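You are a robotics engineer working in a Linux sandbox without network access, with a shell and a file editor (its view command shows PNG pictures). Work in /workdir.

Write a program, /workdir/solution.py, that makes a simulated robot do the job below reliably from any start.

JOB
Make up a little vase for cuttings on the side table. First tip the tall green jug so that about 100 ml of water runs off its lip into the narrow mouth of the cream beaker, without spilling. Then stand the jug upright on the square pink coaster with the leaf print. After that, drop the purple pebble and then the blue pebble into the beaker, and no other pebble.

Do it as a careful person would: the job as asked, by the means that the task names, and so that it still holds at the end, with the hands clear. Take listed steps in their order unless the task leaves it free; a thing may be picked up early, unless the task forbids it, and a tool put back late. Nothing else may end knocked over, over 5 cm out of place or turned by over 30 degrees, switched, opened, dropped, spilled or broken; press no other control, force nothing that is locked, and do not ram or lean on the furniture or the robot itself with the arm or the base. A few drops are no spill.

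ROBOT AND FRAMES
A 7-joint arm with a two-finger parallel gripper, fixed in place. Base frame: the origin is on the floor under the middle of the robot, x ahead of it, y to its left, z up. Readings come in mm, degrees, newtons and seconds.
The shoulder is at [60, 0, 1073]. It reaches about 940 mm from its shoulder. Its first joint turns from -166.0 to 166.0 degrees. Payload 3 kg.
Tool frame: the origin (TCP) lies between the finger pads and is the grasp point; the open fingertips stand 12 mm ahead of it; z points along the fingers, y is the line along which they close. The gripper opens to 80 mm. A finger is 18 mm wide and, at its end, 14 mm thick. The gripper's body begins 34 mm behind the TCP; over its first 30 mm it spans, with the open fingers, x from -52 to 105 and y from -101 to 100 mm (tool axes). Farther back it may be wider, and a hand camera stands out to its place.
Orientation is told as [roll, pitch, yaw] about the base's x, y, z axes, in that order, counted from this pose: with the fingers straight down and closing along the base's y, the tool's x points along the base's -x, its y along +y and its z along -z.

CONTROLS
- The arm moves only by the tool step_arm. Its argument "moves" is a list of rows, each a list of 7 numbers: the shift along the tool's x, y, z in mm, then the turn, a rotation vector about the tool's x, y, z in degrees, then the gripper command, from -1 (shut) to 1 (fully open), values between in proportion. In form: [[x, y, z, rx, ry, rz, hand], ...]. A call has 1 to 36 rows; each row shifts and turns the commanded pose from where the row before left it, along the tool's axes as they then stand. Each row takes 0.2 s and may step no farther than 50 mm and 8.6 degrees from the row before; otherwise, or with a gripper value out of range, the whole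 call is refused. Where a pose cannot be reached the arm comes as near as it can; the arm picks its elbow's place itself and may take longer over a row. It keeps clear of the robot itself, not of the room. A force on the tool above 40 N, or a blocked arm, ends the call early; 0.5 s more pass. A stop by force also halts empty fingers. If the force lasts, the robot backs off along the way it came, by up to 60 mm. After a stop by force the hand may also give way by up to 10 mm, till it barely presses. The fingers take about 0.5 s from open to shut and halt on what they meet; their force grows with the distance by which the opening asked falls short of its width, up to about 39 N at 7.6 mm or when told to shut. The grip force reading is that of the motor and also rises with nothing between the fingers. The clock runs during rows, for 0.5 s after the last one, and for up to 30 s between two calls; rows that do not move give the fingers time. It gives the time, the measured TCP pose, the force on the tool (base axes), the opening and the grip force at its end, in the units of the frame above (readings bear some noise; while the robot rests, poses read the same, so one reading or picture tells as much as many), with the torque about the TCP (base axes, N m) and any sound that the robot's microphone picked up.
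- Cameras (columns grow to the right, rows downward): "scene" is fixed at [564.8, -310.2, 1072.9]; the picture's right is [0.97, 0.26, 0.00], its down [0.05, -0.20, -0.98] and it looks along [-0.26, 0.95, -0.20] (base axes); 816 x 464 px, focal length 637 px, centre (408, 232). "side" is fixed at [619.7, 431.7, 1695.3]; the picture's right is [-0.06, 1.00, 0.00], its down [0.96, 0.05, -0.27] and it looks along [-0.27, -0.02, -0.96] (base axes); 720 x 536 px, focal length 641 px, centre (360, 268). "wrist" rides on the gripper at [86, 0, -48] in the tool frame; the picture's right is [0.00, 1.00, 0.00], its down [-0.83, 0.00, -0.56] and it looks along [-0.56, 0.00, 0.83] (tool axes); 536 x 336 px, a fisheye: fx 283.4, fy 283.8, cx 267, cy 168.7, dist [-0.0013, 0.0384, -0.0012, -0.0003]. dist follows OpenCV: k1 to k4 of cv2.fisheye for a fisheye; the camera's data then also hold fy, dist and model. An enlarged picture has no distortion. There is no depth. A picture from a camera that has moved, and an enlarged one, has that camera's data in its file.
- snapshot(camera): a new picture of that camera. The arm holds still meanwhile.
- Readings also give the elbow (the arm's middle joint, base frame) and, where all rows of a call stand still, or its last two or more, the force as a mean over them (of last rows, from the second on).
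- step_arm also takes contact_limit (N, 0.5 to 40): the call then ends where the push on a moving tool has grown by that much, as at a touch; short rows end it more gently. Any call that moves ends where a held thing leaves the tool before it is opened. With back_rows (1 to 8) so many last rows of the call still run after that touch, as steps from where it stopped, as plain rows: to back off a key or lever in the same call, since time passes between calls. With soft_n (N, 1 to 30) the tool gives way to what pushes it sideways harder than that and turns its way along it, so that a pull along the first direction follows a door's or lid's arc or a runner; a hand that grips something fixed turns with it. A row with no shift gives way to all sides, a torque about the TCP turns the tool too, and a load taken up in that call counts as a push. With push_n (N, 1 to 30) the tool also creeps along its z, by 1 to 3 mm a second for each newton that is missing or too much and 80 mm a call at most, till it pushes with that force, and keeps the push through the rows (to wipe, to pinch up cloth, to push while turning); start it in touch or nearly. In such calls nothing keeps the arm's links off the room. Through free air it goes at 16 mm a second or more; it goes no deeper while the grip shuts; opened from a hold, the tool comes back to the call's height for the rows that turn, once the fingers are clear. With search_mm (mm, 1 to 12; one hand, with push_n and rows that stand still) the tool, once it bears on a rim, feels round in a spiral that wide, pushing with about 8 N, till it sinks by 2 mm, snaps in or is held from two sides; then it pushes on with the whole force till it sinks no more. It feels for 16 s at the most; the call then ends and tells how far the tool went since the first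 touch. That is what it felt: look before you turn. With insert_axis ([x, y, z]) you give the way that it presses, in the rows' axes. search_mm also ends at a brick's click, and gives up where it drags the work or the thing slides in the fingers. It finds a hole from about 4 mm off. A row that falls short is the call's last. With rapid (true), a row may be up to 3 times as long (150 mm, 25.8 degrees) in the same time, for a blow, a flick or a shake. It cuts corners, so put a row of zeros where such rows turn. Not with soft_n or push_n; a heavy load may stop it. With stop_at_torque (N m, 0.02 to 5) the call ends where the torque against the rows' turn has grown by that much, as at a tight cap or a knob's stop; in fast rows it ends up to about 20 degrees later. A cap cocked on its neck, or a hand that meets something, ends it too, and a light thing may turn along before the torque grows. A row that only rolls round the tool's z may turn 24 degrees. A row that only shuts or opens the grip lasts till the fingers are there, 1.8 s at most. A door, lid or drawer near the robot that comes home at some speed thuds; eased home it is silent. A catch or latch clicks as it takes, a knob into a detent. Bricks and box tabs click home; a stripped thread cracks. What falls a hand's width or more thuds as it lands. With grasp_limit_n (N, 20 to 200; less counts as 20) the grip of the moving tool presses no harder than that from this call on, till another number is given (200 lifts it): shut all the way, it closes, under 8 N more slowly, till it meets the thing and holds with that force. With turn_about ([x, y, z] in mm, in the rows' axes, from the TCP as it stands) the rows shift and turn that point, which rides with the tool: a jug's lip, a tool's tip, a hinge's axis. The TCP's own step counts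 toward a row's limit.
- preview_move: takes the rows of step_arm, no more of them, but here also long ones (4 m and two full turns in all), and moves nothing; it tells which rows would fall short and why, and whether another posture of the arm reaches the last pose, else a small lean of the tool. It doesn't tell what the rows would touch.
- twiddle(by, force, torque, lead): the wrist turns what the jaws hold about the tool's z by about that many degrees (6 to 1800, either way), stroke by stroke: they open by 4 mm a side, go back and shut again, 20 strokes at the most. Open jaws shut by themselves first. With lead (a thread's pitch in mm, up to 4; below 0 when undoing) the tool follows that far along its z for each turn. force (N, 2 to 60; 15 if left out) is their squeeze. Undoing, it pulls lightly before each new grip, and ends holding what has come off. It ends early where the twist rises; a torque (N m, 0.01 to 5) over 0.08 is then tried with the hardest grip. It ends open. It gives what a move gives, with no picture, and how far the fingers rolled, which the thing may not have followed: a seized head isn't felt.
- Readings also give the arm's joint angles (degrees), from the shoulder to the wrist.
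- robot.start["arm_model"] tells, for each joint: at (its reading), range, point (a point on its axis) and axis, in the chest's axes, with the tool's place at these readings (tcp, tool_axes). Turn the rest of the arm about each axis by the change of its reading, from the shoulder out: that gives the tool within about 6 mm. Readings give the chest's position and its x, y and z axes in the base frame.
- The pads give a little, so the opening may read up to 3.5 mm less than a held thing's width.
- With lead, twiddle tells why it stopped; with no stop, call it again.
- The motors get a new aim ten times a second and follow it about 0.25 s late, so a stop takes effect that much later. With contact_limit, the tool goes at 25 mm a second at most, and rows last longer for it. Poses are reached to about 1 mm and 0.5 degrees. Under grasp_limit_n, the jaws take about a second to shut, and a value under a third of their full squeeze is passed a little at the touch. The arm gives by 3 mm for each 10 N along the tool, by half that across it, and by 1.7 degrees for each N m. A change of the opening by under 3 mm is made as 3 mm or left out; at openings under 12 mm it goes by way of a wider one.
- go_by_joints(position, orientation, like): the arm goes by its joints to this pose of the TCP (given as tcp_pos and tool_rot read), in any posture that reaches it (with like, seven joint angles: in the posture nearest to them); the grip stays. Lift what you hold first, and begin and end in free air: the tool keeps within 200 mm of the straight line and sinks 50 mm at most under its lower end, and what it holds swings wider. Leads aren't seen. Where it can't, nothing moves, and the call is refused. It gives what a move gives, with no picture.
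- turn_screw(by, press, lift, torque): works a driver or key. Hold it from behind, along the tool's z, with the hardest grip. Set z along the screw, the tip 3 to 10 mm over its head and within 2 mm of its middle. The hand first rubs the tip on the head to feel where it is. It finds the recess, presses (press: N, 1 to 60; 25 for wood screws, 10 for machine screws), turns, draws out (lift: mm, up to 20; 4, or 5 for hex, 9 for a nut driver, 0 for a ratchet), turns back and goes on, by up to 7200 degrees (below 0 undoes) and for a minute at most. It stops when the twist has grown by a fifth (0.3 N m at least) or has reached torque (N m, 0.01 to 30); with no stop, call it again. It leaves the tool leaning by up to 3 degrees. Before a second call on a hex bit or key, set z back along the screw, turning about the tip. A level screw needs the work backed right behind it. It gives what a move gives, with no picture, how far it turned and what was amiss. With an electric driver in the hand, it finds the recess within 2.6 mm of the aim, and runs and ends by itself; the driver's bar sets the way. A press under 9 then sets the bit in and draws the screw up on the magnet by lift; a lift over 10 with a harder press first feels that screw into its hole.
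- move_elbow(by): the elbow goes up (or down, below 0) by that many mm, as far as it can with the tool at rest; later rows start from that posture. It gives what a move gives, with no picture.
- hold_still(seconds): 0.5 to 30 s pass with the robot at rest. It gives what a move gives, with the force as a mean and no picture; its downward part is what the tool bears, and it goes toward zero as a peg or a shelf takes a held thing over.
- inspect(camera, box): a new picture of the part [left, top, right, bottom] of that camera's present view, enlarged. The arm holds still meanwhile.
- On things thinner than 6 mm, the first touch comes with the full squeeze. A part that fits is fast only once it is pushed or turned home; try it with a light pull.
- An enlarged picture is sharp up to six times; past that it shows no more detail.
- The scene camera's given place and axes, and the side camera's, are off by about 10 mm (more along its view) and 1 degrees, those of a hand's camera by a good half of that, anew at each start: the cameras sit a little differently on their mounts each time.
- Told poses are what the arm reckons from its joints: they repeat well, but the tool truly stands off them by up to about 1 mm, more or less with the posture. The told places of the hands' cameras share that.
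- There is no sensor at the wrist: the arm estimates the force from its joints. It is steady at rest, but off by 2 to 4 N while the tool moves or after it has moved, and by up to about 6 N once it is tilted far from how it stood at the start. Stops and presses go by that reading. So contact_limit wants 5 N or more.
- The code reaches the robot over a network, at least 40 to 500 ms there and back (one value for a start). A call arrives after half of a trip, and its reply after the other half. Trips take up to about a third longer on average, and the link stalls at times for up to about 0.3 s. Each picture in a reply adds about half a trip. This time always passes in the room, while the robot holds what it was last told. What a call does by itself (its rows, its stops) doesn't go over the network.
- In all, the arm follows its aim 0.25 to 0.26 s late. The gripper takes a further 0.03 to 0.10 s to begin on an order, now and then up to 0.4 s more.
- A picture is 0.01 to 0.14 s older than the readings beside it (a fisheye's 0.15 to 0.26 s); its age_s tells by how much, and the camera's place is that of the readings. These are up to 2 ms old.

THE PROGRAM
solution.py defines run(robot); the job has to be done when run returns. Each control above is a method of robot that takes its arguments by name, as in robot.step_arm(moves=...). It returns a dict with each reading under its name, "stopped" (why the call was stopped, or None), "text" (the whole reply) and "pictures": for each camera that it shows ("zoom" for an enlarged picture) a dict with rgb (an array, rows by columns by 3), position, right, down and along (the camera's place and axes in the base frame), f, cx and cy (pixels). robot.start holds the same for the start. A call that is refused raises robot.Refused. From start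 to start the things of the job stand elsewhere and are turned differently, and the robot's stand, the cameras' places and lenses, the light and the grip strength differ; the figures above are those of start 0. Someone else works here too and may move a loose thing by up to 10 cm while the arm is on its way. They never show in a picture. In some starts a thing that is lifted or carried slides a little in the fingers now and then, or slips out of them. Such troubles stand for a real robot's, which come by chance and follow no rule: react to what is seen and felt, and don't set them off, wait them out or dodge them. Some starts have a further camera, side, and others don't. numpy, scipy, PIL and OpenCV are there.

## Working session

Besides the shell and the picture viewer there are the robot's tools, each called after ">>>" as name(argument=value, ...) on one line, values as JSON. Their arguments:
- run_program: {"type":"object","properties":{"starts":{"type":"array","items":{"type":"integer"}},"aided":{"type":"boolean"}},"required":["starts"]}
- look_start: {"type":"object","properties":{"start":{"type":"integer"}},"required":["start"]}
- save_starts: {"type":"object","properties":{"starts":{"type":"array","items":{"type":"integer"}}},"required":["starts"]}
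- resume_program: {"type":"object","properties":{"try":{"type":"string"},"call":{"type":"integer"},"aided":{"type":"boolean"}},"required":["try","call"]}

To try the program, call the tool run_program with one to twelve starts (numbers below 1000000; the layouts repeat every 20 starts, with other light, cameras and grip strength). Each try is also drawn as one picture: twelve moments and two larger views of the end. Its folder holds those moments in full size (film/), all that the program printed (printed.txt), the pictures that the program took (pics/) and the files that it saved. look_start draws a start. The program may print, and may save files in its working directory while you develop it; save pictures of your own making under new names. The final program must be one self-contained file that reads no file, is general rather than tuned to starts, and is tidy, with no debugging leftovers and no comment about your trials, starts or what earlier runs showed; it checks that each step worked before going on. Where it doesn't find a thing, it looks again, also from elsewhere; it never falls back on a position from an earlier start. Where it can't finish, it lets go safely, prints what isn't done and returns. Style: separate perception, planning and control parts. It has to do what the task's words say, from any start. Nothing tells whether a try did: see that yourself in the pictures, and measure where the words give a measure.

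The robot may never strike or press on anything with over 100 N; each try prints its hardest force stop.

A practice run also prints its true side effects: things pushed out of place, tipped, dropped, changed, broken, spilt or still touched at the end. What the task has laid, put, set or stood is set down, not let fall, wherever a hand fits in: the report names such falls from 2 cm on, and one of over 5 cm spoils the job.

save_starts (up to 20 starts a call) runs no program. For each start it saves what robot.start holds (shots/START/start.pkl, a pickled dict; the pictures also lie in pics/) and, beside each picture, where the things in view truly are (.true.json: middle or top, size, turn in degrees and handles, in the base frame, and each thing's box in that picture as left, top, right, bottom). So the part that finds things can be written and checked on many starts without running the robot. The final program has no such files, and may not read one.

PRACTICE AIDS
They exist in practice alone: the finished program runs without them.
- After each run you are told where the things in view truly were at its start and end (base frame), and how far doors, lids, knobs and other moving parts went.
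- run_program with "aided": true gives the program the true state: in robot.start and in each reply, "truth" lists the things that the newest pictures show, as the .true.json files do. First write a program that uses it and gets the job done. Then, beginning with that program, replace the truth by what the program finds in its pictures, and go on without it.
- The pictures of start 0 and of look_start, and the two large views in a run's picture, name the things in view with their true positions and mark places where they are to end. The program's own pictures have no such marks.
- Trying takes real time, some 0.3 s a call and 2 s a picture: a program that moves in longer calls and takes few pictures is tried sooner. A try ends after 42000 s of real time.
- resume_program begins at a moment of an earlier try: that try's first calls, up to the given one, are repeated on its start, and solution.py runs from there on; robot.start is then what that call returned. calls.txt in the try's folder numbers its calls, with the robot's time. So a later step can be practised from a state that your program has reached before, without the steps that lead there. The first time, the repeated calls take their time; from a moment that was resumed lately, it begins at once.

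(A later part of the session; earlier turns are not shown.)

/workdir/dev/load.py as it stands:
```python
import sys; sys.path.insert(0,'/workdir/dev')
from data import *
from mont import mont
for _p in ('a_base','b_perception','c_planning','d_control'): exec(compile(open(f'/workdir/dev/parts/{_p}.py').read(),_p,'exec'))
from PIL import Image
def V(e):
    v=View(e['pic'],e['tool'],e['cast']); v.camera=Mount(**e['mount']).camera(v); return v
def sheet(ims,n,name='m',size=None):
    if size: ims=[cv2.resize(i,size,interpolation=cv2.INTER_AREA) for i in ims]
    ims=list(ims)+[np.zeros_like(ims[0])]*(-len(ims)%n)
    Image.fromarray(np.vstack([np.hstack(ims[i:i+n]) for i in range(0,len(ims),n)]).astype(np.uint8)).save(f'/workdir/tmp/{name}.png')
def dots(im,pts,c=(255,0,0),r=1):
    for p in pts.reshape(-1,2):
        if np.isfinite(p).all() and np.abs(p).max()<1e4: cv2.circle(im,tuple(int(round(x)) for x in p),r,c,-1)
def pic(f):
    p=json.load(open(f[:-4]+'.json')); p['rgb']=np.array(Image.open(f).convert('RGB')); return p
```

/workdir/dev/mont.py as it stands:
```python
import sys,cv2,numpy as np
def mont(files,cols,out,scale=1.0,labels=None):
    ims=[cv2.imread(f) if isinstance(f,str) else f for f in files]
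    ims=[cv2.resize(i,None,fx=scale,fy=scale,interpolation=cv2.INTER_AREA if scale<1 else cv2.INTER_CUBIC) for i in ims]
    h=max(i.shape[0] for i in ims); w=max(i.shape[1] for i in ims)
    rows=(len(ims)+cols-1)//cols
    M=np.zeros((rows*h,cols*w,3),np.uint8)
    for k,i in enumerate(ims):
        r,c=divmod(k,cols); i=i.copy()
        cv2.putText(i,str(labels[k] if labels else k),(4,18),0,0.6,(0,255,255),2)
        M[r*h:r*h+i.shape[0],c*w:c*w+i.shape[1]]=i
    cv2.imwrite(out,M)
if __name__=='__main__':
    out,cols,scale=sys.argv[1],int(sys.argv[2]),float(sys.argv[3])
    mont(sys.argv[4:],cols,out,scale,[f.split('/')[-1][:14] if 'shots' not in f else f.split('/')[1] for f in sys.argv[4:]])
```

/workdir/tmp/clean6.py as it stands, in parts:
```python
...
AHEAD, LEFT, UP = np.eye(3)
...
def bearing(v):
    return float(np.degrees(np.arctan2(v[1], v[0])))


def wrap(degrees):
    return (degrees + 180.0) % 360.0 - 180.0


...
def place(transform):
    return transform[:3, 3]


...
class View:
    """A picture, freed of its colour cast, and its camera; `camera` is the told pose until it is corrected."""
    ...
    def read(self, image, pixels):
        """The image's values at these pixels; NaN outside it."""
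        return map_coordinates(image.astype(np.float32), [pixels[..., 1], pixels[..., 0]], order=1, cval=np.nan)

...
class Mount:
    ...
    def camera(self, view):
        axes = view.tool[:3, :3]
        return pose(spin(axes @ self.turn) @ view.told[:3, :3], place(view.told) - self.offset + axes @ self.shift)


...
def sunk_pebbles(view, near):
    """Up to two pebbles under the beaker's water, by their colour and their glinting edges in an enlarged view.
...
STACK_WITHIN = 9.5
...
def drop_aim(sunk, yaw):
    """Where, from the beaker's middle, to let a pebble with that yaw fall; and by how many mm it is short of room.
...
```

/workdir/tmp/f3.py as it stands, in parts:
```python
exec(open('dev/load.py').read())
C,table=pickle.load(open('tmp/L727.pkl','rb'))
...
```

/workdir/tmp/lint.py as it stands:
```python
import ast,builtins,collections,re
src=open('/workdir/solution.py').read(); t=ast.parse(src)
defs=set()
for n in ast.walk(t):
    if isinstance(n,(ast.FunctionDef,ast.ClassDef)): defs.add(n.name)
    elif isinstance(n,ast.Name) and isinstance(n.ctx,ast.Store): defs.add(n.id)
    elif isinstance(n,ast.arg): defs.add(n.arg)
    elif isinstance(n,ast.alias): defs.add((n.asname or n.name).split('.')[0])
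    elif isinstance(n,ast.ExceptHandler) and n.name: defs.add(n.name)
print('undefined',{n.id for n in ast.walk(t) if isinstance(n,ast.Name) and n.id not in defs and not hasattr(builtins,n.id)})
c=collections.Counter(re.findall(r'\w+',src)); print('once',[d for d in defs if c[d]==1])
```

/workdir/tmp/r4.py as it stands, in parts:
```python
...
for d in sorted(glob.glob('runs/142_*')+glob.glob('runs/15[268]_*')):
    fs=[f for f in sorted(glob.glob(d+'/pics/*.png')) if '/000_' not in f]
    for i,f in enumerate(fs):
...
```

>>> run_program(starts=[736,737,738,739,740,741,742,743,744,745,746,747])

```text
start 736: the program ran to its end; ended at 302 s after 179 calls; force stops 0; side effects: none; picture: runs/161_start736/film.png
truly, at the start (base frame, mm): enamel jug middle [600.0, 267.0, 805.0], turned -28.0 degrees; stoneware beaker middle [475.0, 475.0, 732.0], turned -136.0 degrees; printed coaster middle [731.0, 479.0, 692.0], turned -179.0 degrees; polished pebble middle [573.0, 422.0, 699.0], turned 61.0 degrees; polished pebble middle [369.0, 397.0, 699.0], turned -68.0 degrees
truly, at the end (base frame, mm): enamel jug middle [713.0, 460.0, 810.0], turned 140.0 degrees; stoneware beaker middle [475.0, 475.0, 732.0], turned -136.0 degrees; printed coaster middle [731.0, 479.0, 692.0], turned -179.0 degrees; polished pebble middle [486.0, 489.0, 709.0], turned -149.0 degrees; polished pebble middle [466.0, 466.0, 704.0], turned -39.0 degrees; polished pebble middle [569.0, 568.0, 699.0], turned -135.0 degrees; side table middle [597.0, 413.0, 347.0], turned -135.0 degrees
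The beaker holds about 101 ml.
The job is done.

start 737: the program ran to its end; ended at 343 s after 175 calls; force stops 0; side effects: none; picture: runs/161_start737/film.png
truly, at the start (base frame, mm): enamel jug middle [533.0, 363.0, 805.0], turned 135.0 degrees; stoneware beaker middle [382.0, 545.0, 733.0], turned 53.0 degrees; printed coaster middle [660.0, 494.0, 693.0], turned 90.0 degrees; polished pebble middle [385.0, 427.0, 699.0], turned -26.0 degrees; polished pebble middle [438.0, 452.0, 700.0], turned -58.0 degrees
truly, at the end (base frame, mm): enamel jug middle [644.0, 473.0, 810.0], turned 144.0 degrees; stoneware beaker middle [382.0, 545.0, 733.0], turned 53.0 degrees; printed coaster middle [660.0, 495.0, 692.0], turned 90.0 degrees; polished pebble middle [391.0, 536.0, 711.0], turned 38.0 degrees; polished pebble middle [376.0, 553.0, 704.0], turned 49.0 degrees; polished pebble middle [481.0, 622.0, 700.0], turned -135.0 degrees; side table middle [509.0, 467.0, 348.0], turned -135.0 degrees
The beaker holds about 106 ml.
Trouble with the blue pebble: the blue pebble is not where it was.
The job is done.

start 738: the program ran to its end; ended at 255 s after 179 calls; force stops 0; side effects: none; picture: runs/161_start738/film.png
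truly, at the start (base frame, mm): enamel jug middle [509.0, 330.0, 805.0], turned -133.0 degrees; stoneware beaker middle [464.0, 509.0, 732.0], turned -50.0 degrees; printed coaster middle [614.0, 504.0, 692.0], turned 41.0 degrees; polished pebble middle [363.0, 403.0, 699.0], turned -172.0 degrees; polished pebble middle [288.0, 435.0, 699.0], turned -94.0 degrees
truly, at the end (base frame, mm): enamel jug middle [605.0, 478.0, 810.0], turned 162.0 degrees; stoneware beaker middle [464.0, 509.0, 732.0], turned -50.0 degrees; printed coaster middle [615.0, 504.0, 692.0], turned 42.0 degrees; polished pebble middle [449.0, 519.0, 707.0], turned 61.0 degrees; polished pebble middle [471.0, 508.0, 710.0], turned -174.0 degrees; polished pebble middle [477.0, 619.0, 699.0], turned -135.0 degrees; side table middle [506.0, 463.0, 347.0], turned -135.0 degrees
The beaker holds about 103 ml.
The job is done.

start 739: the program ran to its end; ended at 273 s after 189 calls; force stops 0; side effects: none; picture: runs/161_start739/film.png
truly, at the start (base frame, mm): enamel jug middle [532.0, 382.0, 805.0], turned -38.0 degrees; stoneware beaker middle [438.0, 528.0, 732.0], turned -150.0 degrees; printed coaster middle [602.0, 607.0, 692.0], turned -16.0 degrees; polished pebble middle [294.0, 544.0, 699.0], turned -109.0 degrees; polished pebble middle [324.0, 424.0, 699.0], turned 173.0 degrees
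truly, at the end (base frame, mm): enamel jug middle [589.0, 582.0, 810.0], turned 153.0 degrees; stoneware beaker middle [438.0, 528.0, 732.0], turned -150.0 degrees; printed coaster middle [602.0, 608.0, 692.0], turned -16.0 degrees; polished pebble middle [447.0, 537.0, 703.0], turned 154.0 degrees; polished pebble middle [424.0, 523.0, 708.0], turned -57.0 degrees; polished pebble middle [455.0, 662.0, 699.0], turned -135.0 degrees; side table middle [483.0, 507.0, 347.0], turned -135.0 degrees
The beaker holds about 114 ml.
Trouble with the purple pebble: the purple pebble is not where it was.
The job is done.

start 740: the program ran to its end; ended at 301 s after 173 calls; force stops 0; side effects: none; picture: runs/161_start740/film.png
truly, at the start (base frame, mm): enamel jug middle [512.0, 413.0, 805.0], turned 135.0 degrees; stoneware beaker middle [415.0, 521.0, 732.0], turned 84.0 degrees; printed coaster middle [647.0, 566.0, 692.0], turned -70.0 degrees; polished pebble middle [340.0, 421.0, 699.0], turned -94.0 degrees; polished pebble middle [286.0, 482.0, 699.0], turned 102.0 degrees
truly, at the end (base frame, mm): enamel jug middle [634.0, 544.0, 810.0], turned 148.0 degrees; stoneware beaker middle [415.0, 521.0, 732.0], turned 84.0 degrees; printed coaster middle [647.0, 566.0, 692.0], turned -70.0 degrees; polished pebble middle [409.0, 519.0, 703.0], turned -86.0 degrees; polished pebble middle [431.0, 517.0, 709.0], turned 88.0 degrees; polished pebble middle [460.0, 672.0, 699.0], turned -135.0 degrees; side table middle [489.0, 517.0, 347.0], turned -135.0 degrees
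The beaker holds about 98 ml.
The job is done.

start 741: the program ran to its end; ended at 256 s after 165 calls; force stops 0; side effects: none; picture: runs/161_start741/film.png
truly, at the start (base frame, mm): enamel jug middle [553.0, 357.0, 805.0], turned 115.0 degrees; stoneware beaker middle [458.0, 571.0, 732.0], turned -119.0 degrees; printed coaster middle [608.0, 614.0, 692.0], turned 57.0 degrees; polished pebble middle [387.0, 375.0, 699.0], turned -173.0 degrees; polished pebble middle [450.0, 461.0, 699.0], turned 169.0 degrees
truly, at the end (base frame, mm): enamel jug middle [596.0, 591.0, 810.0], turned 153.0 degrees; stoneware beaker middle [458.0, 571.0, 732.0], turned -119.0 degrees; printed coaster middle [608.0, 614.0, 692.0], turned 57.0 degrees; polished pebble middle [468.0, 572.0, 703.0], turned -127.0 degrees; polished pebble middle [445.0, 580.0, 707.0], turned 50.0 degrees; polished pebble middle [503.0, 644.0, 699.0], turned -135.0 degrees
The beaker holds about 105 ml.
The job is done.

start 742: the program ran to its end; ended at 269 s after 184 calls; force stops 0; side effects: spilled 71 ml or g; something was spilt; picture: runs/161_start742/film.png
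truly, at the start (base frame, mm): enamel jug middle [546.0, 364.0, 805.0], turned 135.0 degrees; stoneware beaker middle [451.0, 487.0, 732.0], turned 99.0 degrees; printed coaster middle [657.0, 520.0, 692.0], turned -28.0 degrees; polished pebble middle [386.0, 407.0, 699.0], turned -89.0 degrees; polished pebble middle [352.0, 460.0, 699.0], turned -138.0 degrees
truly, at the end (base frame, mm): enamel jug middle [641.0, 497.0, 810.0], turned 146.0 degrees; stoneware beaker middle [451.0, 487.0, 732.0], turned 99.0 degrees; printed coaster middle [657.0, 520.0, 692.0], turned -28.0 degrees; polished pebble middle [448.0, 476.0, 705.0], turned 64.0 degrees; polished pebble middle [453.0, 505.0, 713.0], turned 176.0 degrees; polished pebble middle [494.0, 623.0, 699.0], turned -135.0 degrees; side table middle [522.0, 467.0, 347.0], turned -135.0 degrees
The beaker holds about 100 ml.
Trouble with the purple pebble: the purple pebble is not where it was.
Stopped: the beaker shows less water than was poured into it. Not done: keep the water in the beaker.

start 743: the program ran to its end; ended at 278 s after 165 calls; force stops 0; side effects: none; picture: runs/161_start743/film.png
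truly, at the start (base frame, mm): enamel jug middle [693.0, -5.0, 805.0], turned 90.0 degrees; stoneware beaker middle [743.0, 200.0, 732.0], turned -44.0 degrees; printed coaster middle [887.0, 135.0, 692.0], turned -87.0 degrees; polished pebble middle [649.0, 95.0, 699.0], turned -22.0 degrees; polished pebble middle [640.0, 220.0, 699.0], turned 23.0 degrees
truly, at the end (base frame, mm): enamel jug middle [862.0, 124.0, 810.0], turned 114.0 degrees; stoneware beaker middle [743.0, 200.0, 732.0], turned -45.0 degrees; printed coaster middle [887.0, 135.0, 692.0], turned -87.0 degrees; polished pebble middle [750.0, 197.0, 703.0], turned 8.0 degrees; polished pebble middle [743.0, 186.0, 719.0], turned -60.0 degrees; polished pebble middle [840.0, 215.0, 699.0], turned -180.0 degrees
truly, parts that move: clip tuner button slides from 0 (shut) to 3 (open) mm: -0 at the start, -0 to -0 on the way, -0 at the end
The beaker holds about 99 ml.
The job is done.

start 744: the program ran to its end; ended at 298 s after 186 calls; force stops 0; side effects: none; picture: runs/161_start744/film.png
truly, at the start (base frame, mm): enamel jug middle [468.0, 284.0, 805.0], turned -41.0 degrees; stoneware beaker middle [413.0, 498.0, 732.0], turned -135.0 degrees; printed coaster middle [595.0, 468.0, 692.0], turned 24.0 degrees; polished pebble middle [393.0, 406.0, 699.0], turned 7.0 degrees; polished pebble middle [266.0, 361.0, 699.0], turned 39.0 degrees
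truly, at the end (base frame, mm): enamel jug middle [584.0, 443.0, 810.0], turned 157.0 degrees; stoneware beaker middle [413.0, 498.0, 732.0], turned -135.0 degrees; printed coaster middle [594.0, 468.0, 692.0], turned 24.0 degrees; polished pebble middle [414.0, 502.0, 703.0], turned 28.0 degrees; polished pebble middle [411.0, 514.0, 719.0], turned -31.0 degrees; polished pebble middle [438.0, 580.0, 699.0], turned -135.0 degrees; side table middle [467.0, 424.0, 347.0], turned -135.0 degrees
The beaker holds about 106 ml.
The job is done.

start 745: the program ran to its end; ended at 279 s after 176 calls; force stops 0; side effects: none; picture: runs/161_start745/film.png
truly, at the start (base frame, mm): enamel jug middle [461.0, 220.0, 805.0], turned 135.0 degrees; stoneware beaker middle [358.0, 422.0, 732.0], turned -144.0 degrees; printed coaster middle [597.0, 334.0, 692.0], turned 132.0 degrees; polished pebble middle [417.0, 359.0, 699.0], turned -55.0 degrees; polished pebble middle [276.0, 284.0, 699.0], turned 47.0 degrees
truly, at the end (base frame, mm): enamel jug middle [583.0, 311.0, 810.0], turned 150.0 degrees; stoneware beaker middle [358.0, 421.0, 732.0], turned -144.0 degrees; printed coaster middle [597.0, 334.0, 692.0], turned 132.0 degrees; polished pebble middle [349.0, 422.0, 703.0], turned 8.0 degrees; polished pebble middle [373.0, 414.0, 711.0], turned 67.0 degrees; polished pebble middle [409.0, 479.0, 699.0], turned -135.0 degrees; side table middle [437.0, 324.0, 347.0], turned -135.0 degrees
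The beaker holds about 99 ml.
Trouble with the blue pebble: the blue pebble is not where it was.
The job is done.

start 746: the program ran to its end; ended at 250 s after 162 calls; force stops 0; side effects: none; picture: runs/161_start746/film.png
truly, at the start (base frame, mm): enamel jug middle [526.0, 425.0, 805.0], turned -47.0 degrees; stoneware beaker middle [344.0, 610.0, 732.0], turned -142.0 degrees; printed coaster middle [594.0, 675.0, 692.0], turned -6.0 degrees; polished pebble middle [462.0, 540.0, 699.0], turned 3.0 degrees; polished pebble middle [384.0, 529.0, 699.0], turned 82.0 degrees
truly, at the end (base frame, mm): enamel jug middle [583.0, 647.0, 810.0], turned 156.0 degrees; stoneware beaker middle [344.0, 610.0, 732.0], turned -142.0 degrees; printed coaster middle [594.0, 675.0, 692.0], turned -6.0 degrees; polished pebble middle [337.0, 623.0, 706.0], turned 21.0 degrees; polished pebble middle [347.0, 599.0, 703.0], turned 21.0 degrees; polished pebble middle [469.0, 719.0, 699.0], turned -135.0 degrees
The beaker holds about 100 ml.
The job is done.

start 747: the program ran to its end; ended at 268 s after 178 calls; force stops 0; side effects: none; picture: runs/161_start747/film.png
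truly, at the start (base frame, mm): enamel jug middle [469.0, 195.0, 805.0], turned -52.0 degrees; stoneware beaker middle [322.0, 418.0, 732.0], turned 36.0 degrees; printed coaster middle [537.0, 401.0, 692.0], turned -101.0 degrees; polished pebble middle [276.0, 241.0, 699.0], turned 160.0 degrees; polished pebble middle [325.0, 291.0, 699.0], turned -14.0 degrees
truly, at the end (base frame, mm): enamel jug middle [521.0, 382.0, 810.0], turned 143.0 degrees; stoneware beaker middle [322.0, 418.0, 732.0], turned 36.0 degrees; printed coaster middle [537.0, 401.0, 692.0], turned -101.0 degrees; polished pebble middle [323.0, 404.0, 706.0], turned -180.0 degrees; polished pebble middle [321.0, 426.0, 703.0], turned 18.0 degrees; polished pebble middle [392.0, 463.0, 699.0], turned -135.0 degrees; side table middle [421.0, 308.0, 347.0], turned -135.0 degrees
The beaker holds about 102 ml.
The job is done.
```

```bash
cd /workdir; python3 - <<'E'
exec(open('dev/load.py').read())
ims=[]
for d in sorted(glob.glob('runs/161_*')):
    fs=[f for f in sorted(glob.glob(d+'/pics/*.png')) if '/000_' not in f]
    z=[f for f in fs[20:] if 'zoom' in f and pic(f)['along'][2]<-0.97]
    film=np.array(Image.open(d+'/film.png').convert('RGB'))[618:982,:640]
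    row=[cv2.resize(film,(400,228),interpolation=cv2.INTER_AREA)]
    zz=[]
    for f in (z[0],z[-1]) if z else ():
        im=cv2.resize(pic(f)['rgb'],(114,114),interpolation=cv2.INTER_AREA).astype(np.float32); g=im[35:80,35:80]; zz.append(np.clip((im-g.mean())*1.6+128,0,255).astype(np.uint8))
    row.append(np.vstack(zz) if zz else np.zeros((228,114,3),np.uint8)); im=np.ascontiguousarray(np.hstack(row)); cv2.putText(im,d[-3:],(2,18),0,0.7,(255,255,0),2); ims.append(im)
sheet(ims,3)
fs=sorted(glob.glob('runs/161_start742/pics/*.png'))
z=[f for f in fs if 'zoom' in f][-5:-2]
i=fs.index(z[0]); j=fs.index(z[1])
sheet([pic(f)['rgb'] for f in [fs[i-2],z[0],fs[j-3],fs[j-2],z[1],z[2]]],3,'n',size=(500,420))
E
```

```text
(no output)
```

View /workdir/tmp/m.png

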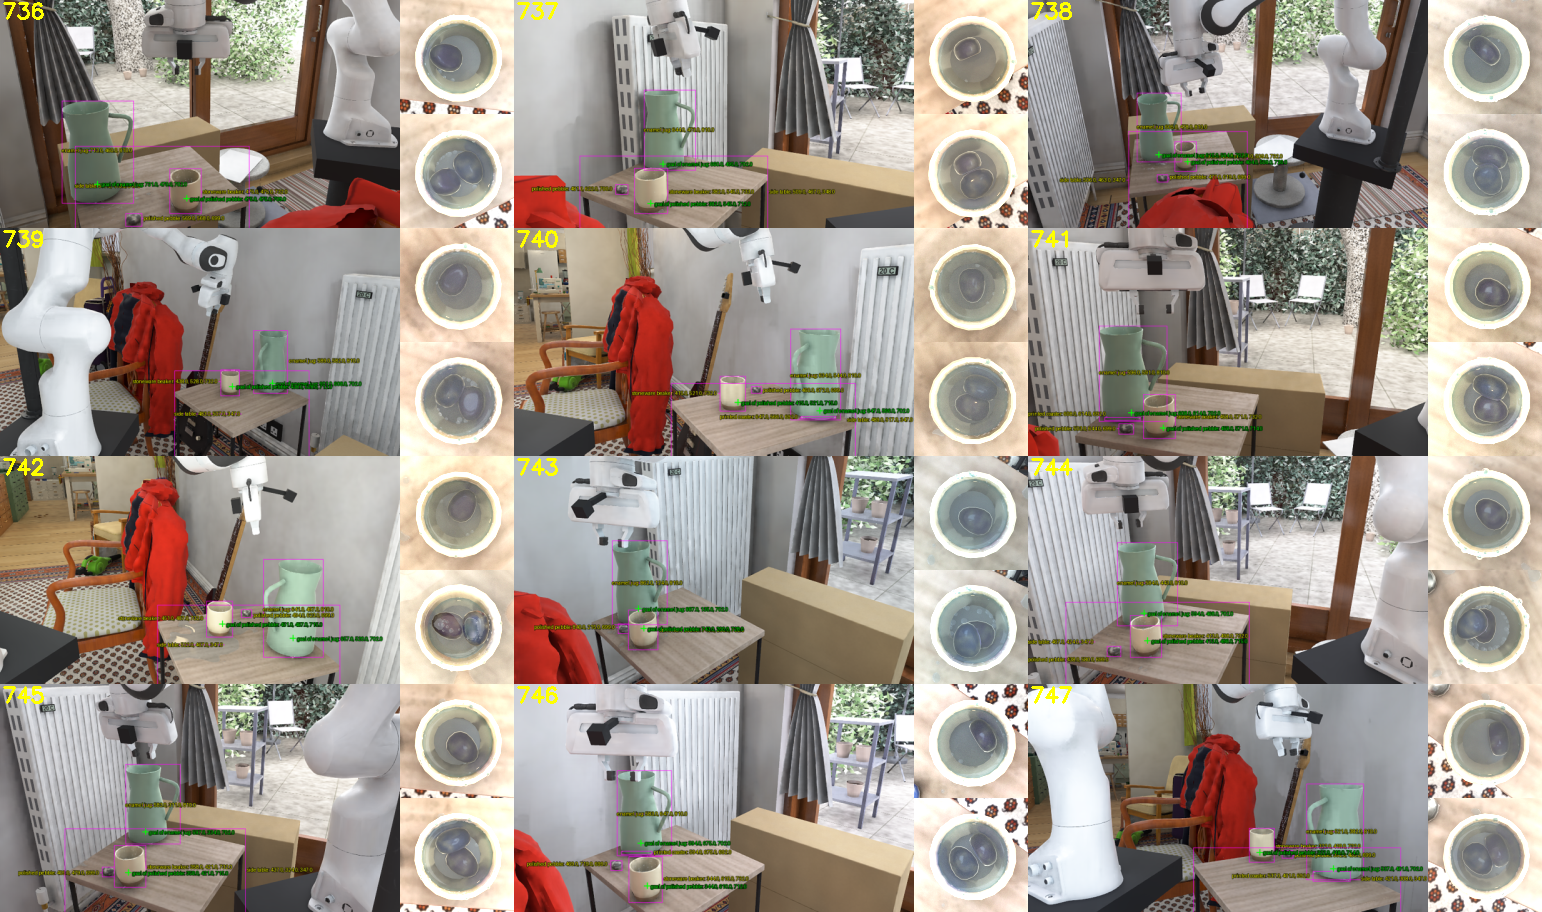

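View /workdir/tmp/n.png

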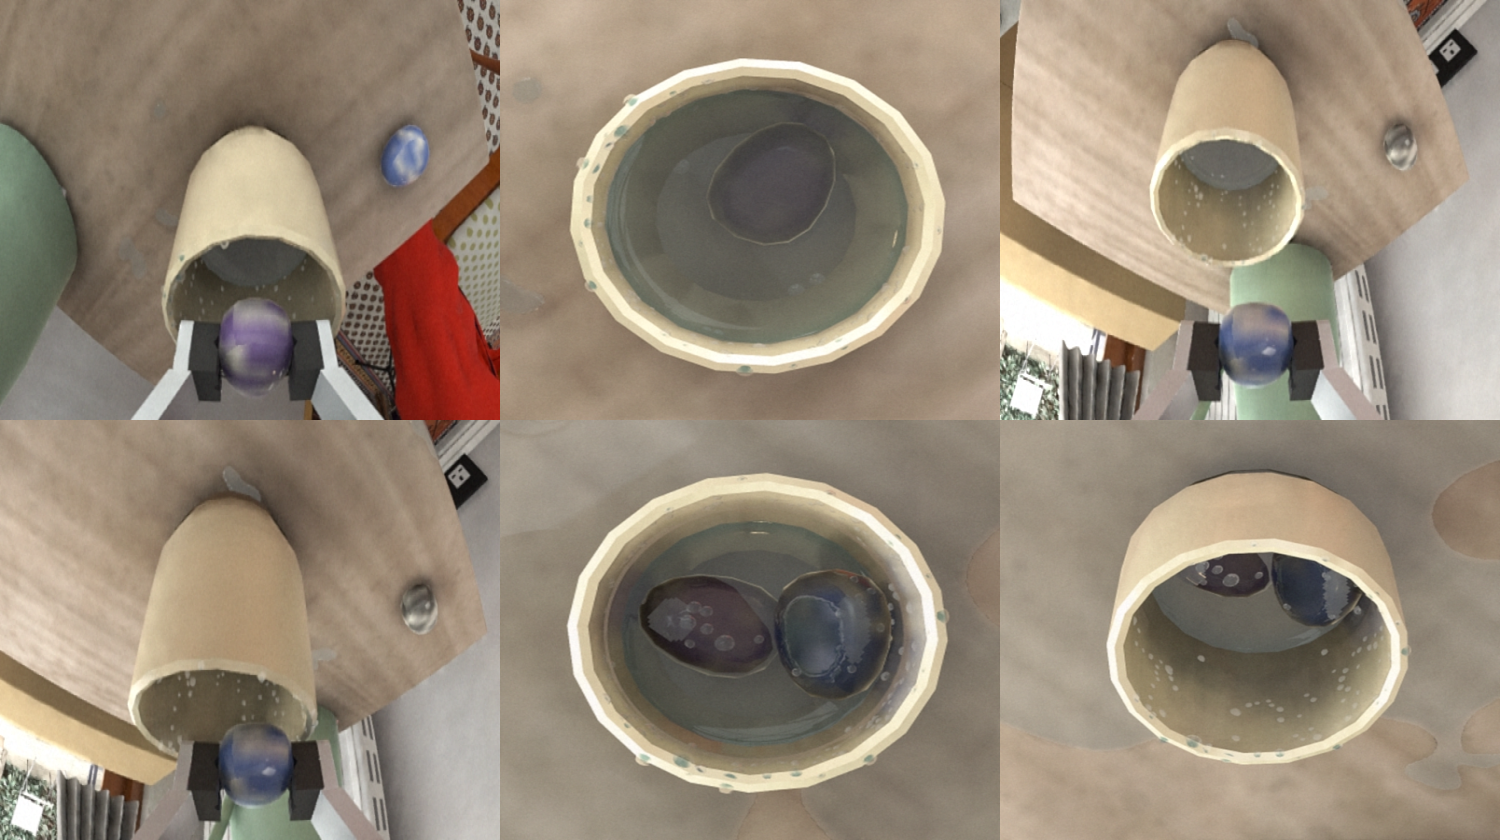

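```bash
cd /workdir; for d in runs/05[45]_* runs/101_*; do echo -n "${d#runs/}: "; grep -o "in 1 \[[^;]*" $d/printed.txt | head -1; done | tr '\n' ' ' | sed 's/_start/_/g; s/in 1 //g'; echo; cat > tmp/r5.py <<'E'
exec(open('dev/load.py').read())
R=[]
for d in sorted(glob.glob('runs/142_*')+glob.glob('runs/15[268]_*')+glob.glob('runs/161_*')):
    fs=[f for f in sorted(glob.glob(d+'/pics/*.png')) if '/000_' not in f]
    z=[f for f in fs[20:] if 'zoom' in f and json.load(open(f[:-4]+'.json'))['along'][2]<-0.985]
    if not z: continue
    p=pic(z[0]); v=View(p); c=place(v.camera); ray=v.camera[:3,:3]@np.r_[(np.array(v.light.shape[::-1])/2-v.centre)/v.focal,1]
    b=c+ray*(775-c[2])/ray[2]-UP*85
    s=sunk_pebbles(v,b)
    if not s: print(d,'none'); continue
    o,w,y=s[0]; STACK_WITHIN=0
    sh=min(drop_aim(s,a)[1] for a in range(0,180,15))
    R.append((np.linalg.norm(o),w,abs(wrap(2*(y-bearing(o))))/2,sh,d.split('start')[1]))
for r in sorted(R): print('%.1f w%d ang%.0f short%.1f %s'%r,'LEAK' if r[4] in('717','734','742') else '',end=' | ')
E
python3 tmp/r5.py; tail -32 runs/161_start742/calls.txt | tr '\n' ';'
```

```text
054_40: 054_43: 054_44: 054_45: 054_47: 054_48: 054_49: 054_51: 054_53: 054_56: 054_57: 054_58: 055_301: [([-5, -2], 1)] 055_302: [([-5, 10], 1)] 055_306: [([2, -12], 1)] 055_310: [([-4, 2], 0), ([10, -4], 0)] 055_312: [([-4, -6], 1)] 055_313: [([1, 5], 1)] 055_314: [([1, -6], 1)] 055_315: [([4, -2], 1)] 055_316: [([2, -2], 1)] 055_319: 055_323: [([17, -8], 0)] 055_331: [([5, 4], 1)] 101_400: [([0, -4], 1)] 101_402: [([-2, 2], 1)] 101_404: [([3, 6], 1)] 101_405: [([0, -3], 1)] 101_406: [([17, -6], 1)] 101_407: [([-2, 4], 1)] 101_408: [([10, 8], 0)] 101_409: [([0, 9], 1)] 101_410: [([-3, 7], 1)] 101_417: [([-1, 4], 1)] 101_418: [([6, 0], 1)] 101_419: [([-1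, -1], 1)] 
0.7 w27 ang45 short9.8 702  | 1.5 w27 ang10 short10.1 740  | 2.5 w27 ang23 short10.0 711  | 2.5 w27 ang69 short10.2 1104  | 3.2 w24 ang81 short9.3 703  | 3.2 w27 ang11 short10.2 708  | 3.4 w27 ang67 short10.3 731  | 3.6 w27 ang26 short10.3 1059  | 3.9 w27 ang0 short10.3 706  | 3.9 w27 ang10 short10.1 714  | 4.5 w27 ang3 short10.2 1050  | 4.5 w24 ang40 short9.5 724  | 4.6 w27 ang87 short10.4 1103  | 4.7 w27 ang2 short10.4 700  | 4.7 w27 ang58 short10.4 712  | 4.9 w27 ang86 short10.4 1072  | 4.9 w27 ang75 short10.2 723  | 5.0 w24 ang60 short9.5 710  | 5.6 w27 ang40 short10.3 728  | 5.7 w27 ang22 short10.3 744  | 6.8 w27 ang13 short10.4 1100  | 6.9 w27 ang10 short10.6 718  | 7.0 w27 ang21 short10.4 745  | 7.0 w27 ang39 short10.4 704  | 7.0 w27 ang50 short10.6 732  | 7.2 w27 ang44 short10.6 743  | 7.6 w27 ang53 short10.5 715  | 7.6 w27 ang29 short10.7 1088  | 7.8 w27 ang35 short10.7 707  | 8.5 w27 ang20 short10.8 1071  | 9.0 w20 ang70 short6.1 717 LEAK | 9.0 w24 ang41 short9.3 1065  | 9.0 w27 ang29 short10.7 713  | 9.0 w27 ang31 short10.7 741  | 9.2 w20 ang42 short7.4 738  | 9.6 w27 ang81 short8.6 739  | 10.8 w27 ang2 short9.9 742 LEAK | 10.8 w27 ang33 short9.1 722  | 11.0 w27 ang90 short7.3 1116  | 11.4 w24 ang89 short5.2 725  | 11.7 w27 ang20 short8.9 736  | 11.9 w27 ang72 short6.5 733  | 12.2 w24 ang81 short4.6 747  | 12.8 w27 ang69 short5.7 705  | 13.0 w24 ang74 short4.0 729  | 13.5 w27 ang38 short6.6 719  | 13.5 w20 ang89 short1.3 737  | 13.6 w27 ang44 short6.1 730  | 14.0 w27 ang84 short4.2 721  | 14.1 w24 ang87 short2.5 726  | 14.2 w27 ang30 short6.4 734 LEAK | 14.5 w24 ang83 short2.1 746  | 14.5 w27 ang31 short6.1 701  | 16.4 w27 ang39 short4.1 709  | 17.7 w24 ang66 short1.2 716  | 18.8 w20 ang82 short0.8 1002  | 153 228.7 s snapshot;154 231.0 s step_arm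;155 232.1 s hold_still;156 232.2 s snapshot;157 234.2 s step_arm;158 236.0 s step_arm;159 238.6 s step_arm;160 239.8 s step_arm;161 243.1 s step_arm;162 244.2 s hold_still;163 244.4 s snapshot;164 245.9 s step_arm;165 247.1 s hold_still;166 247.2 s snapshot;167 248.9 s step_arm;168 252.2 s step_arm;169 253.3 s hold_still;170 253.4 s snapshot;171 253.7 s inspect;172 256.1 s step_arm;173 257.2 s hold_still;174 257.4 s snapshot;175 257.6 s inspect;176 258.9 s step_arm;177 260.1 s hold_still;178 260.2 s snapshot;179 260.5 s inspect;180 266.8 s step_arm;181 267.9 s hold_still;182 268.1 s snapshot;183 268.3 s inspect;184 269.2 s step_arm;
```

```bash
cd /workdir; sed -n 112,153p runs/161_start742/calls.txt | tr '\n' ';'; echo; cat dev/resume.py; cat dev/strat.py; cat dev/res.py | head -5
```

```text
112 169.3 s snapshot;113 171.6 s step_arm;114 172.7 s hold_still;115 172.9 s snapshot;116 178.0 s step_arm;117 179.1 s hold_still;118 179.3 s snapshot;119 180.8 s step_arm;120 181.9 s hold_still;121 182.1 s snapshot;122 183.4 s step_arm;123 184.6 s hold_still;124 188.0 s step_arm;125 189.1 s hold_still;126 189.2 s snapshot;127 192.3 s step_arm;128 193.5 s hold_still;129 193.6 s snapshot;130 195.1 s step_arm;131 196.2 s hold_still;132 196.4 s snapshot;133 198.8 s step_arm;134 200.6 s step_arm;135 203.4 s step_arm;136 204.6 s step_arm;137 208.7 s step_arm;138 209.8 s hold_still;139 210.0 s snapshot;140 211.5 s step_arm;141 212.7 s hold_still;142 212.8 s snapshot;143 214.5 s step_arm;144 217.3 s step_arm;145 218.6 s hold_still;146 218.7 s snapshot;147 218.9 s inspect;148 221.3 s step_arm;149 222.5 s hold_still;150 222.6 s snapshot;151 227.4 s step_arm;152 228.6 s hold_still;153 228.7 s snapshot;
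# dev: on resume run dev/res.py
import os
def slot(name):
    for k in range(99):
        try: os.mkdir('/workdir/tmp/%s%d'%(name,k)); return k
        except FileExistsError: pass
_run2=run
def run(robot):
    if robot.start['time_s']<1: return _run2(robot)
    exec(open('/workdir/dev/res.py').read(),dict(globals(),robot=robot))
def _o(s): return np.r_[s['o'][:2],0.]
def opp(s,v):
    o=_o(s)
    if np.linalg.norm(o)<10: return None
    return dict(aim=-unit(o)*v.get('d',10 if s['o'][2]>=16 else 13),axis=bearing(o)+90)
def centre(s,v):
    o=_o(s)
    if np.linalg.norm(o)<10: return None
    return dict(aim=unit(o)*v.get('d',0),axis=bearing(o)+v.get('rel',90),up=v.get('up',1.5),opn=v.get('opn',10))
STRAT=dict(opp=opp,centre=centre,none=lambda s,v:None)

def plan(s,v):
    Job.__init__.__globals__['STACK_WITHIN']=v.get('sw',9.5)
    return dict(aim=None,axis=None)
STRAT['p']=plan
# dev: two drops by the truth; first one perhaps tilted on purpose
import json
k=slot('rslot'); var=eval(open('/workdir/dev/resvar.txt').read())[k]
job=Job(robot); arm=job.arm; P=job.planner; job.table=690.
TT=lambda n,tr:[t for t in tr if n in t['name']]
```

```bash
cd /workdir && cmp solution.py tmp/clean6.py && echo same && wc -l solution.py && python3 tmp/lint.py; awk 'length>120' solution.py | wc -l; python3 -c "import ast;ast.parse(open('solution.py').read());print('parses')"; grep -n -i -E "open\(|imread|imwrite|pickle|truth|np\.load|np\.save|debug|todo|start [0-9]|trial|earlier run" solution.py | head -20; grep -n "^import\|^from" solution.py; grep -n "print(" solution.py
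```

```text
same
1753 solution.py
undefined set()
once ['GREY']
0
parses
5:from contextlib import suppress
6:from itertools import takewhile
7:from operator import itemgetter
9:import cv2
10:import numpy as np
11:from scipy.ndimage import gaussian_filter1d, map_coordinates
12:from scipy.optimize import brentq
13:from scipy.spatial.transform import Rotation
14:from scipy.stats import trim_mean
1475:                print(f"Trouble with the jug: {trouble}.")
1545:            print("The jug has slid in the fingers; taking it anew.")
1567:        print(f"The beaker holds about {ml:.0f} ml" + (", which is more than was asked." if ml > TOO_MUCH_ML else "."))
1702:                print(f"Trouble with the {shape.name}: {trouble}.")
1747:        print("The job is done.")
1749:        print(f"Stopped: {trouble}. Not done: {'; '.join(name for name, _ in steps)}.")
1753:        print(f"The hand could not withdraw: {trouble}.")
```

```bash
cd /workdir && ls -d */161_* 161_* 2>/dev/null; for d in $(ls -d */161_* 161_* 2>/dev/null); do echo "== $d"; tail -n 6 $d/printed.txt; done
```

```text
runs/161_start736
runs/161_start737
runs/161_start738
runs/161_start739
runs/161_start740
runs/161_start741
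runs/161_start742
runs/161_start743
runs/161_start744
runs/161_start745
runs/161_start746
runs/161_start747
== runs/161_start736
The beaker holds about 101 ml.
The job is done.
== runs/161_start737
The beaker holds about 106 ml.
Trouble with the blue pebble: the blue pebble is not where it was.
The job is done.
== runs/161_start738
The beaker holds about 103 ml.
The job is done.
== runs/161_start739
The beaker holds about 114 ml.
Trouble with the purple pebble: the purple pebble is not where it was.
The job is done.
== runs/161_start740
The beaker holds about 98 ml.
The job is done.
== runs/161_start741
The beaker holds about 105 ml.
The job is done.
== runs/161_start742
The beaker holds about 100 ml.
Trouble with the purple pebble: the purple pebble is not where it was.
Stopped: the beaker shows less water than was poured into it. Not done: keep the water in the beaker.
== runs/161_start743
The beaker holds about 99 ml.
The job is done.
== runs/161_start744
The beaker holds about 106 ml.
The job is done.
== runs/161_start745
The beaker holds about 99 ml.
Trouble with the blue pebble: the blue pebble is not where it was.
The job is done.
== runs/161_start746
The beaker holds about 100 ml.
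The job is done.
== runs/161_start747
The beaker holds about 102 ml.
The job is done.
```

```bash
cd /workdir && grep -n "GREY" solution.py; grep -n "^# \|^class \|^def run" solution.py; sed -n 1,60p solution.py; sed -n 1690,1753p solution.py
```

```text
378:PEBBLES = PURPLE, BLUE, GREY = PebbleShape("purple", 1), PebbleShape("blue", -1), PebbleShape("grey", 0)
16:# ---------------------------------------------------------------------------------------------
17:# Geometry and the shapes of the things
18:# ---------------------------------------------------------------------------------------------
23:# The jug's frame: origin in the middle of its foot, x toward the handle. Profiles are (r, z).
42:class Trouble(Exception):
46:class FellShort(Trouble):
148:# ---------------------------------------------------------------------------------------------
149:# Perception
150:# ---------------------------------------------------------------------------------------------
158:class View:
222:class Shape:
236:class JugShape(Shape):
294:class BeakerShape(Shape):
317:class CoasterShape(Shape):
337:class PebbleShape(Shape):
526:class Mount:
674:# ---------------------------------------------------------------------------------------------
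675:# Planning
676:# ---------------------------------------------------------------------------------------------
684:# Balls (x, y, z, radius) that enclose the palm, its block, the camera and the wrist.
688:# The corners of a box round the robot's stand.
690:# Upright cylinders (x and z of the foot, radius, height) that enclose each thing, in its own frame.
791:class Flow:
843:class Kinematics:
882:class Planner:
1089:# ---------------------------------------------------------------------------------------------
1090:# Control
1091:# ---------------------------------------------------------------------------------------------
1096:class Arm:
1180:class Eyes:
1204:# ---------------------------------------------------------------------------------------------
1205:# The job
1206:# ---------------------------------------------------------------------------------------------
1213:class Job:
1734:def run(robot):
"""Pour 100 ml from the jug into the beaker, stand the jug on the coaster, drop in two pebbles.

Lengths are in mm, angles in degrees, and poses are 4 x 4 matrices in the robot's base frame.
"""
from contextlib import suppress
from itertools import takewhile
from operator import itemgetter

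import cv2
import numpy as np
from scipy.ndimage import gaussian_filter1d, map_coordinates
from scipy.optimize import brentq
from scipy.spatial.transform import Rotation
from scipy.stats import trim_mean

# ---------------------------------------------------------------------------------------------
# Geometry and the shapes of the things
# ---------------------------------------------------------------------------------------------

AHEAD, LEFT, UP = np.eye(3)
TOOL_DOWN = np.diag([-1.0, 1.0, -1.0])

# The jug's frame: origin in the middle of its foot, x toward the handle. Profiles are (r, z).
JUG_WALL = np.array([[65.0, 0.5], [62.0, 80.5], [44.7, 170.2], [55.0, 230.0]])
JUG_INSIDE = np.array([[62.4, 3.0], [59.5, 80.5], [42.2, 170.2], [52.5, 230.0]])
JUG_HANDLE = np.array([[70, 197], [96, 191], [105, 183], [111.5, 173], [109, 156], [98, 135], [81, 97]])
HANDLE_RADIUS = 6.3
HANDLE_ARM = np.array([0.891, 0.0, -0.454])  # the direction of its top arm
HANDLE_GRIP = np.array([91.1, 0.0, 179.4])
JUG_HEIGHT, JUG_RADIUS, JUG_SIDE_AREA = 230.0, 65.0, 24500.0
LIP = np.array([-55.0, 0.0, JUG_HEIGHT])
TOE = np.array([-JUG_RADIUS, 0.0, 0.0])

BEAKER_HEIGHT, BEAKER_RADIUS, BEAKER_MOUTH = 85.0, 38.0, 32.4
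BEAKER_INSIDE = np.array([[26.7, 8.0], [31.0, 14.0], [33.7, 27.0], [33.4, 60.0], [32.4, 85.0]])
COASTER_HEIGHT, COASTER_SIDE = 5.0, 95.0
PEBBLE_SIZE, PEBBLE_ML = np.array([36.0, 27.0, 19.0]), 12.5

TARGET_ML = 100.0


class Trouble(Exception):
    """A step did not work out."""


class FellShort(Trouble):
    """The arm did not get to a pose."""


def unit(v):
    return v / np.linalg.norm(v, axis=-1, keepdims=True)


def heading(degrees):
    a = np.radians(degrees)
    return np.stack([np.cos(a), np.sin(a), np.zeros_like(a)], axis=-1)


def bearing(v):
    return float(np.degrees(np.arctan2(v[1], v[0])))
                return True
        return released

    def drop_pebble(self, shape):
        """Drops a pebble into the beaker; takes it anew if it was moved, slipped or fell beside it."""
        for _ in range(7):
            grip, released = None, False
            try:
                grip = self.take_pebble(shape)
                self.release_pebble(shape, grip)
                released = True
            except Trouble as trouble:
                print(f"Trouble with the {shape.name}: {trouble}.")
                self.put_pebble_back(shape)
            if grip is not None and self.pebble_went_in(shape, released):
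                del self.things[shape]
                self.dropped += 1
                return
        raise Trouble(f"the {shape.name} could not be brought into the beaker")

    def check_water(self):
        """Checks that the water is still in the beaker now that the pebbles lie in it."""
        for twist in (None, -100, 100):
            view = self.look_down(place(self.things[BEAKER]), 390, twist, slant=160)
            self.update(view, (BEAKER,))
            beaker = self.things[BEAKER]
            ml = beaker_fill(self.eyes.zoom(view, place(beaker) + UP * 70, 62), beaker)
            if ml is not None and ml - self.dropped * PEBBLE_ML > self.poured - LOST_ML:
                return
        raise Trouble("the beaker shows less water than was poured into it")

    def withdraw(self):
        """Sets the jug down if it is still held, and takes the hand clear of the things."""
        if self.held is not None:
            try:
                self.check_hold()
                self.put_jug(place(self.things[JUG]))
            except Trouble:
                self.touch_down()
                self.let_go()
        if self.table is not None:
            self.arm.move(self.raised(self.arm.tool))


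def run(robot):
    job = Job(robot)
    steps = [("find the things", job.survey),
             ("take the jug", job.take_jug),
             ("pour about 100 ml into the beaker", job.pour),
             ("stand the jug on the coaster", job.stand_jug),
             ("drop the purple pebble into the beaker", lambda: job.drop_pebble(PURPLE)),
             ("drop the blue pebble into the beaker", lambda: job.drop_pebble(BLUE)),
             ("keep the water in the beaker", job.check_water)]
    try:
        while steps:
            steps[0][1]()
            steps.pop(0)
        print("The job is done.")
    except (Trouble, ValueError) as trouble:
        print(f"Stopped: {trouble}. Not done: {'; '.join(name for name, _ in steps)}.")
    try:
        job.withdraw()
    except Trouble as trouble:
        print(f"The hand could not withdraw: {trouble}.")
```

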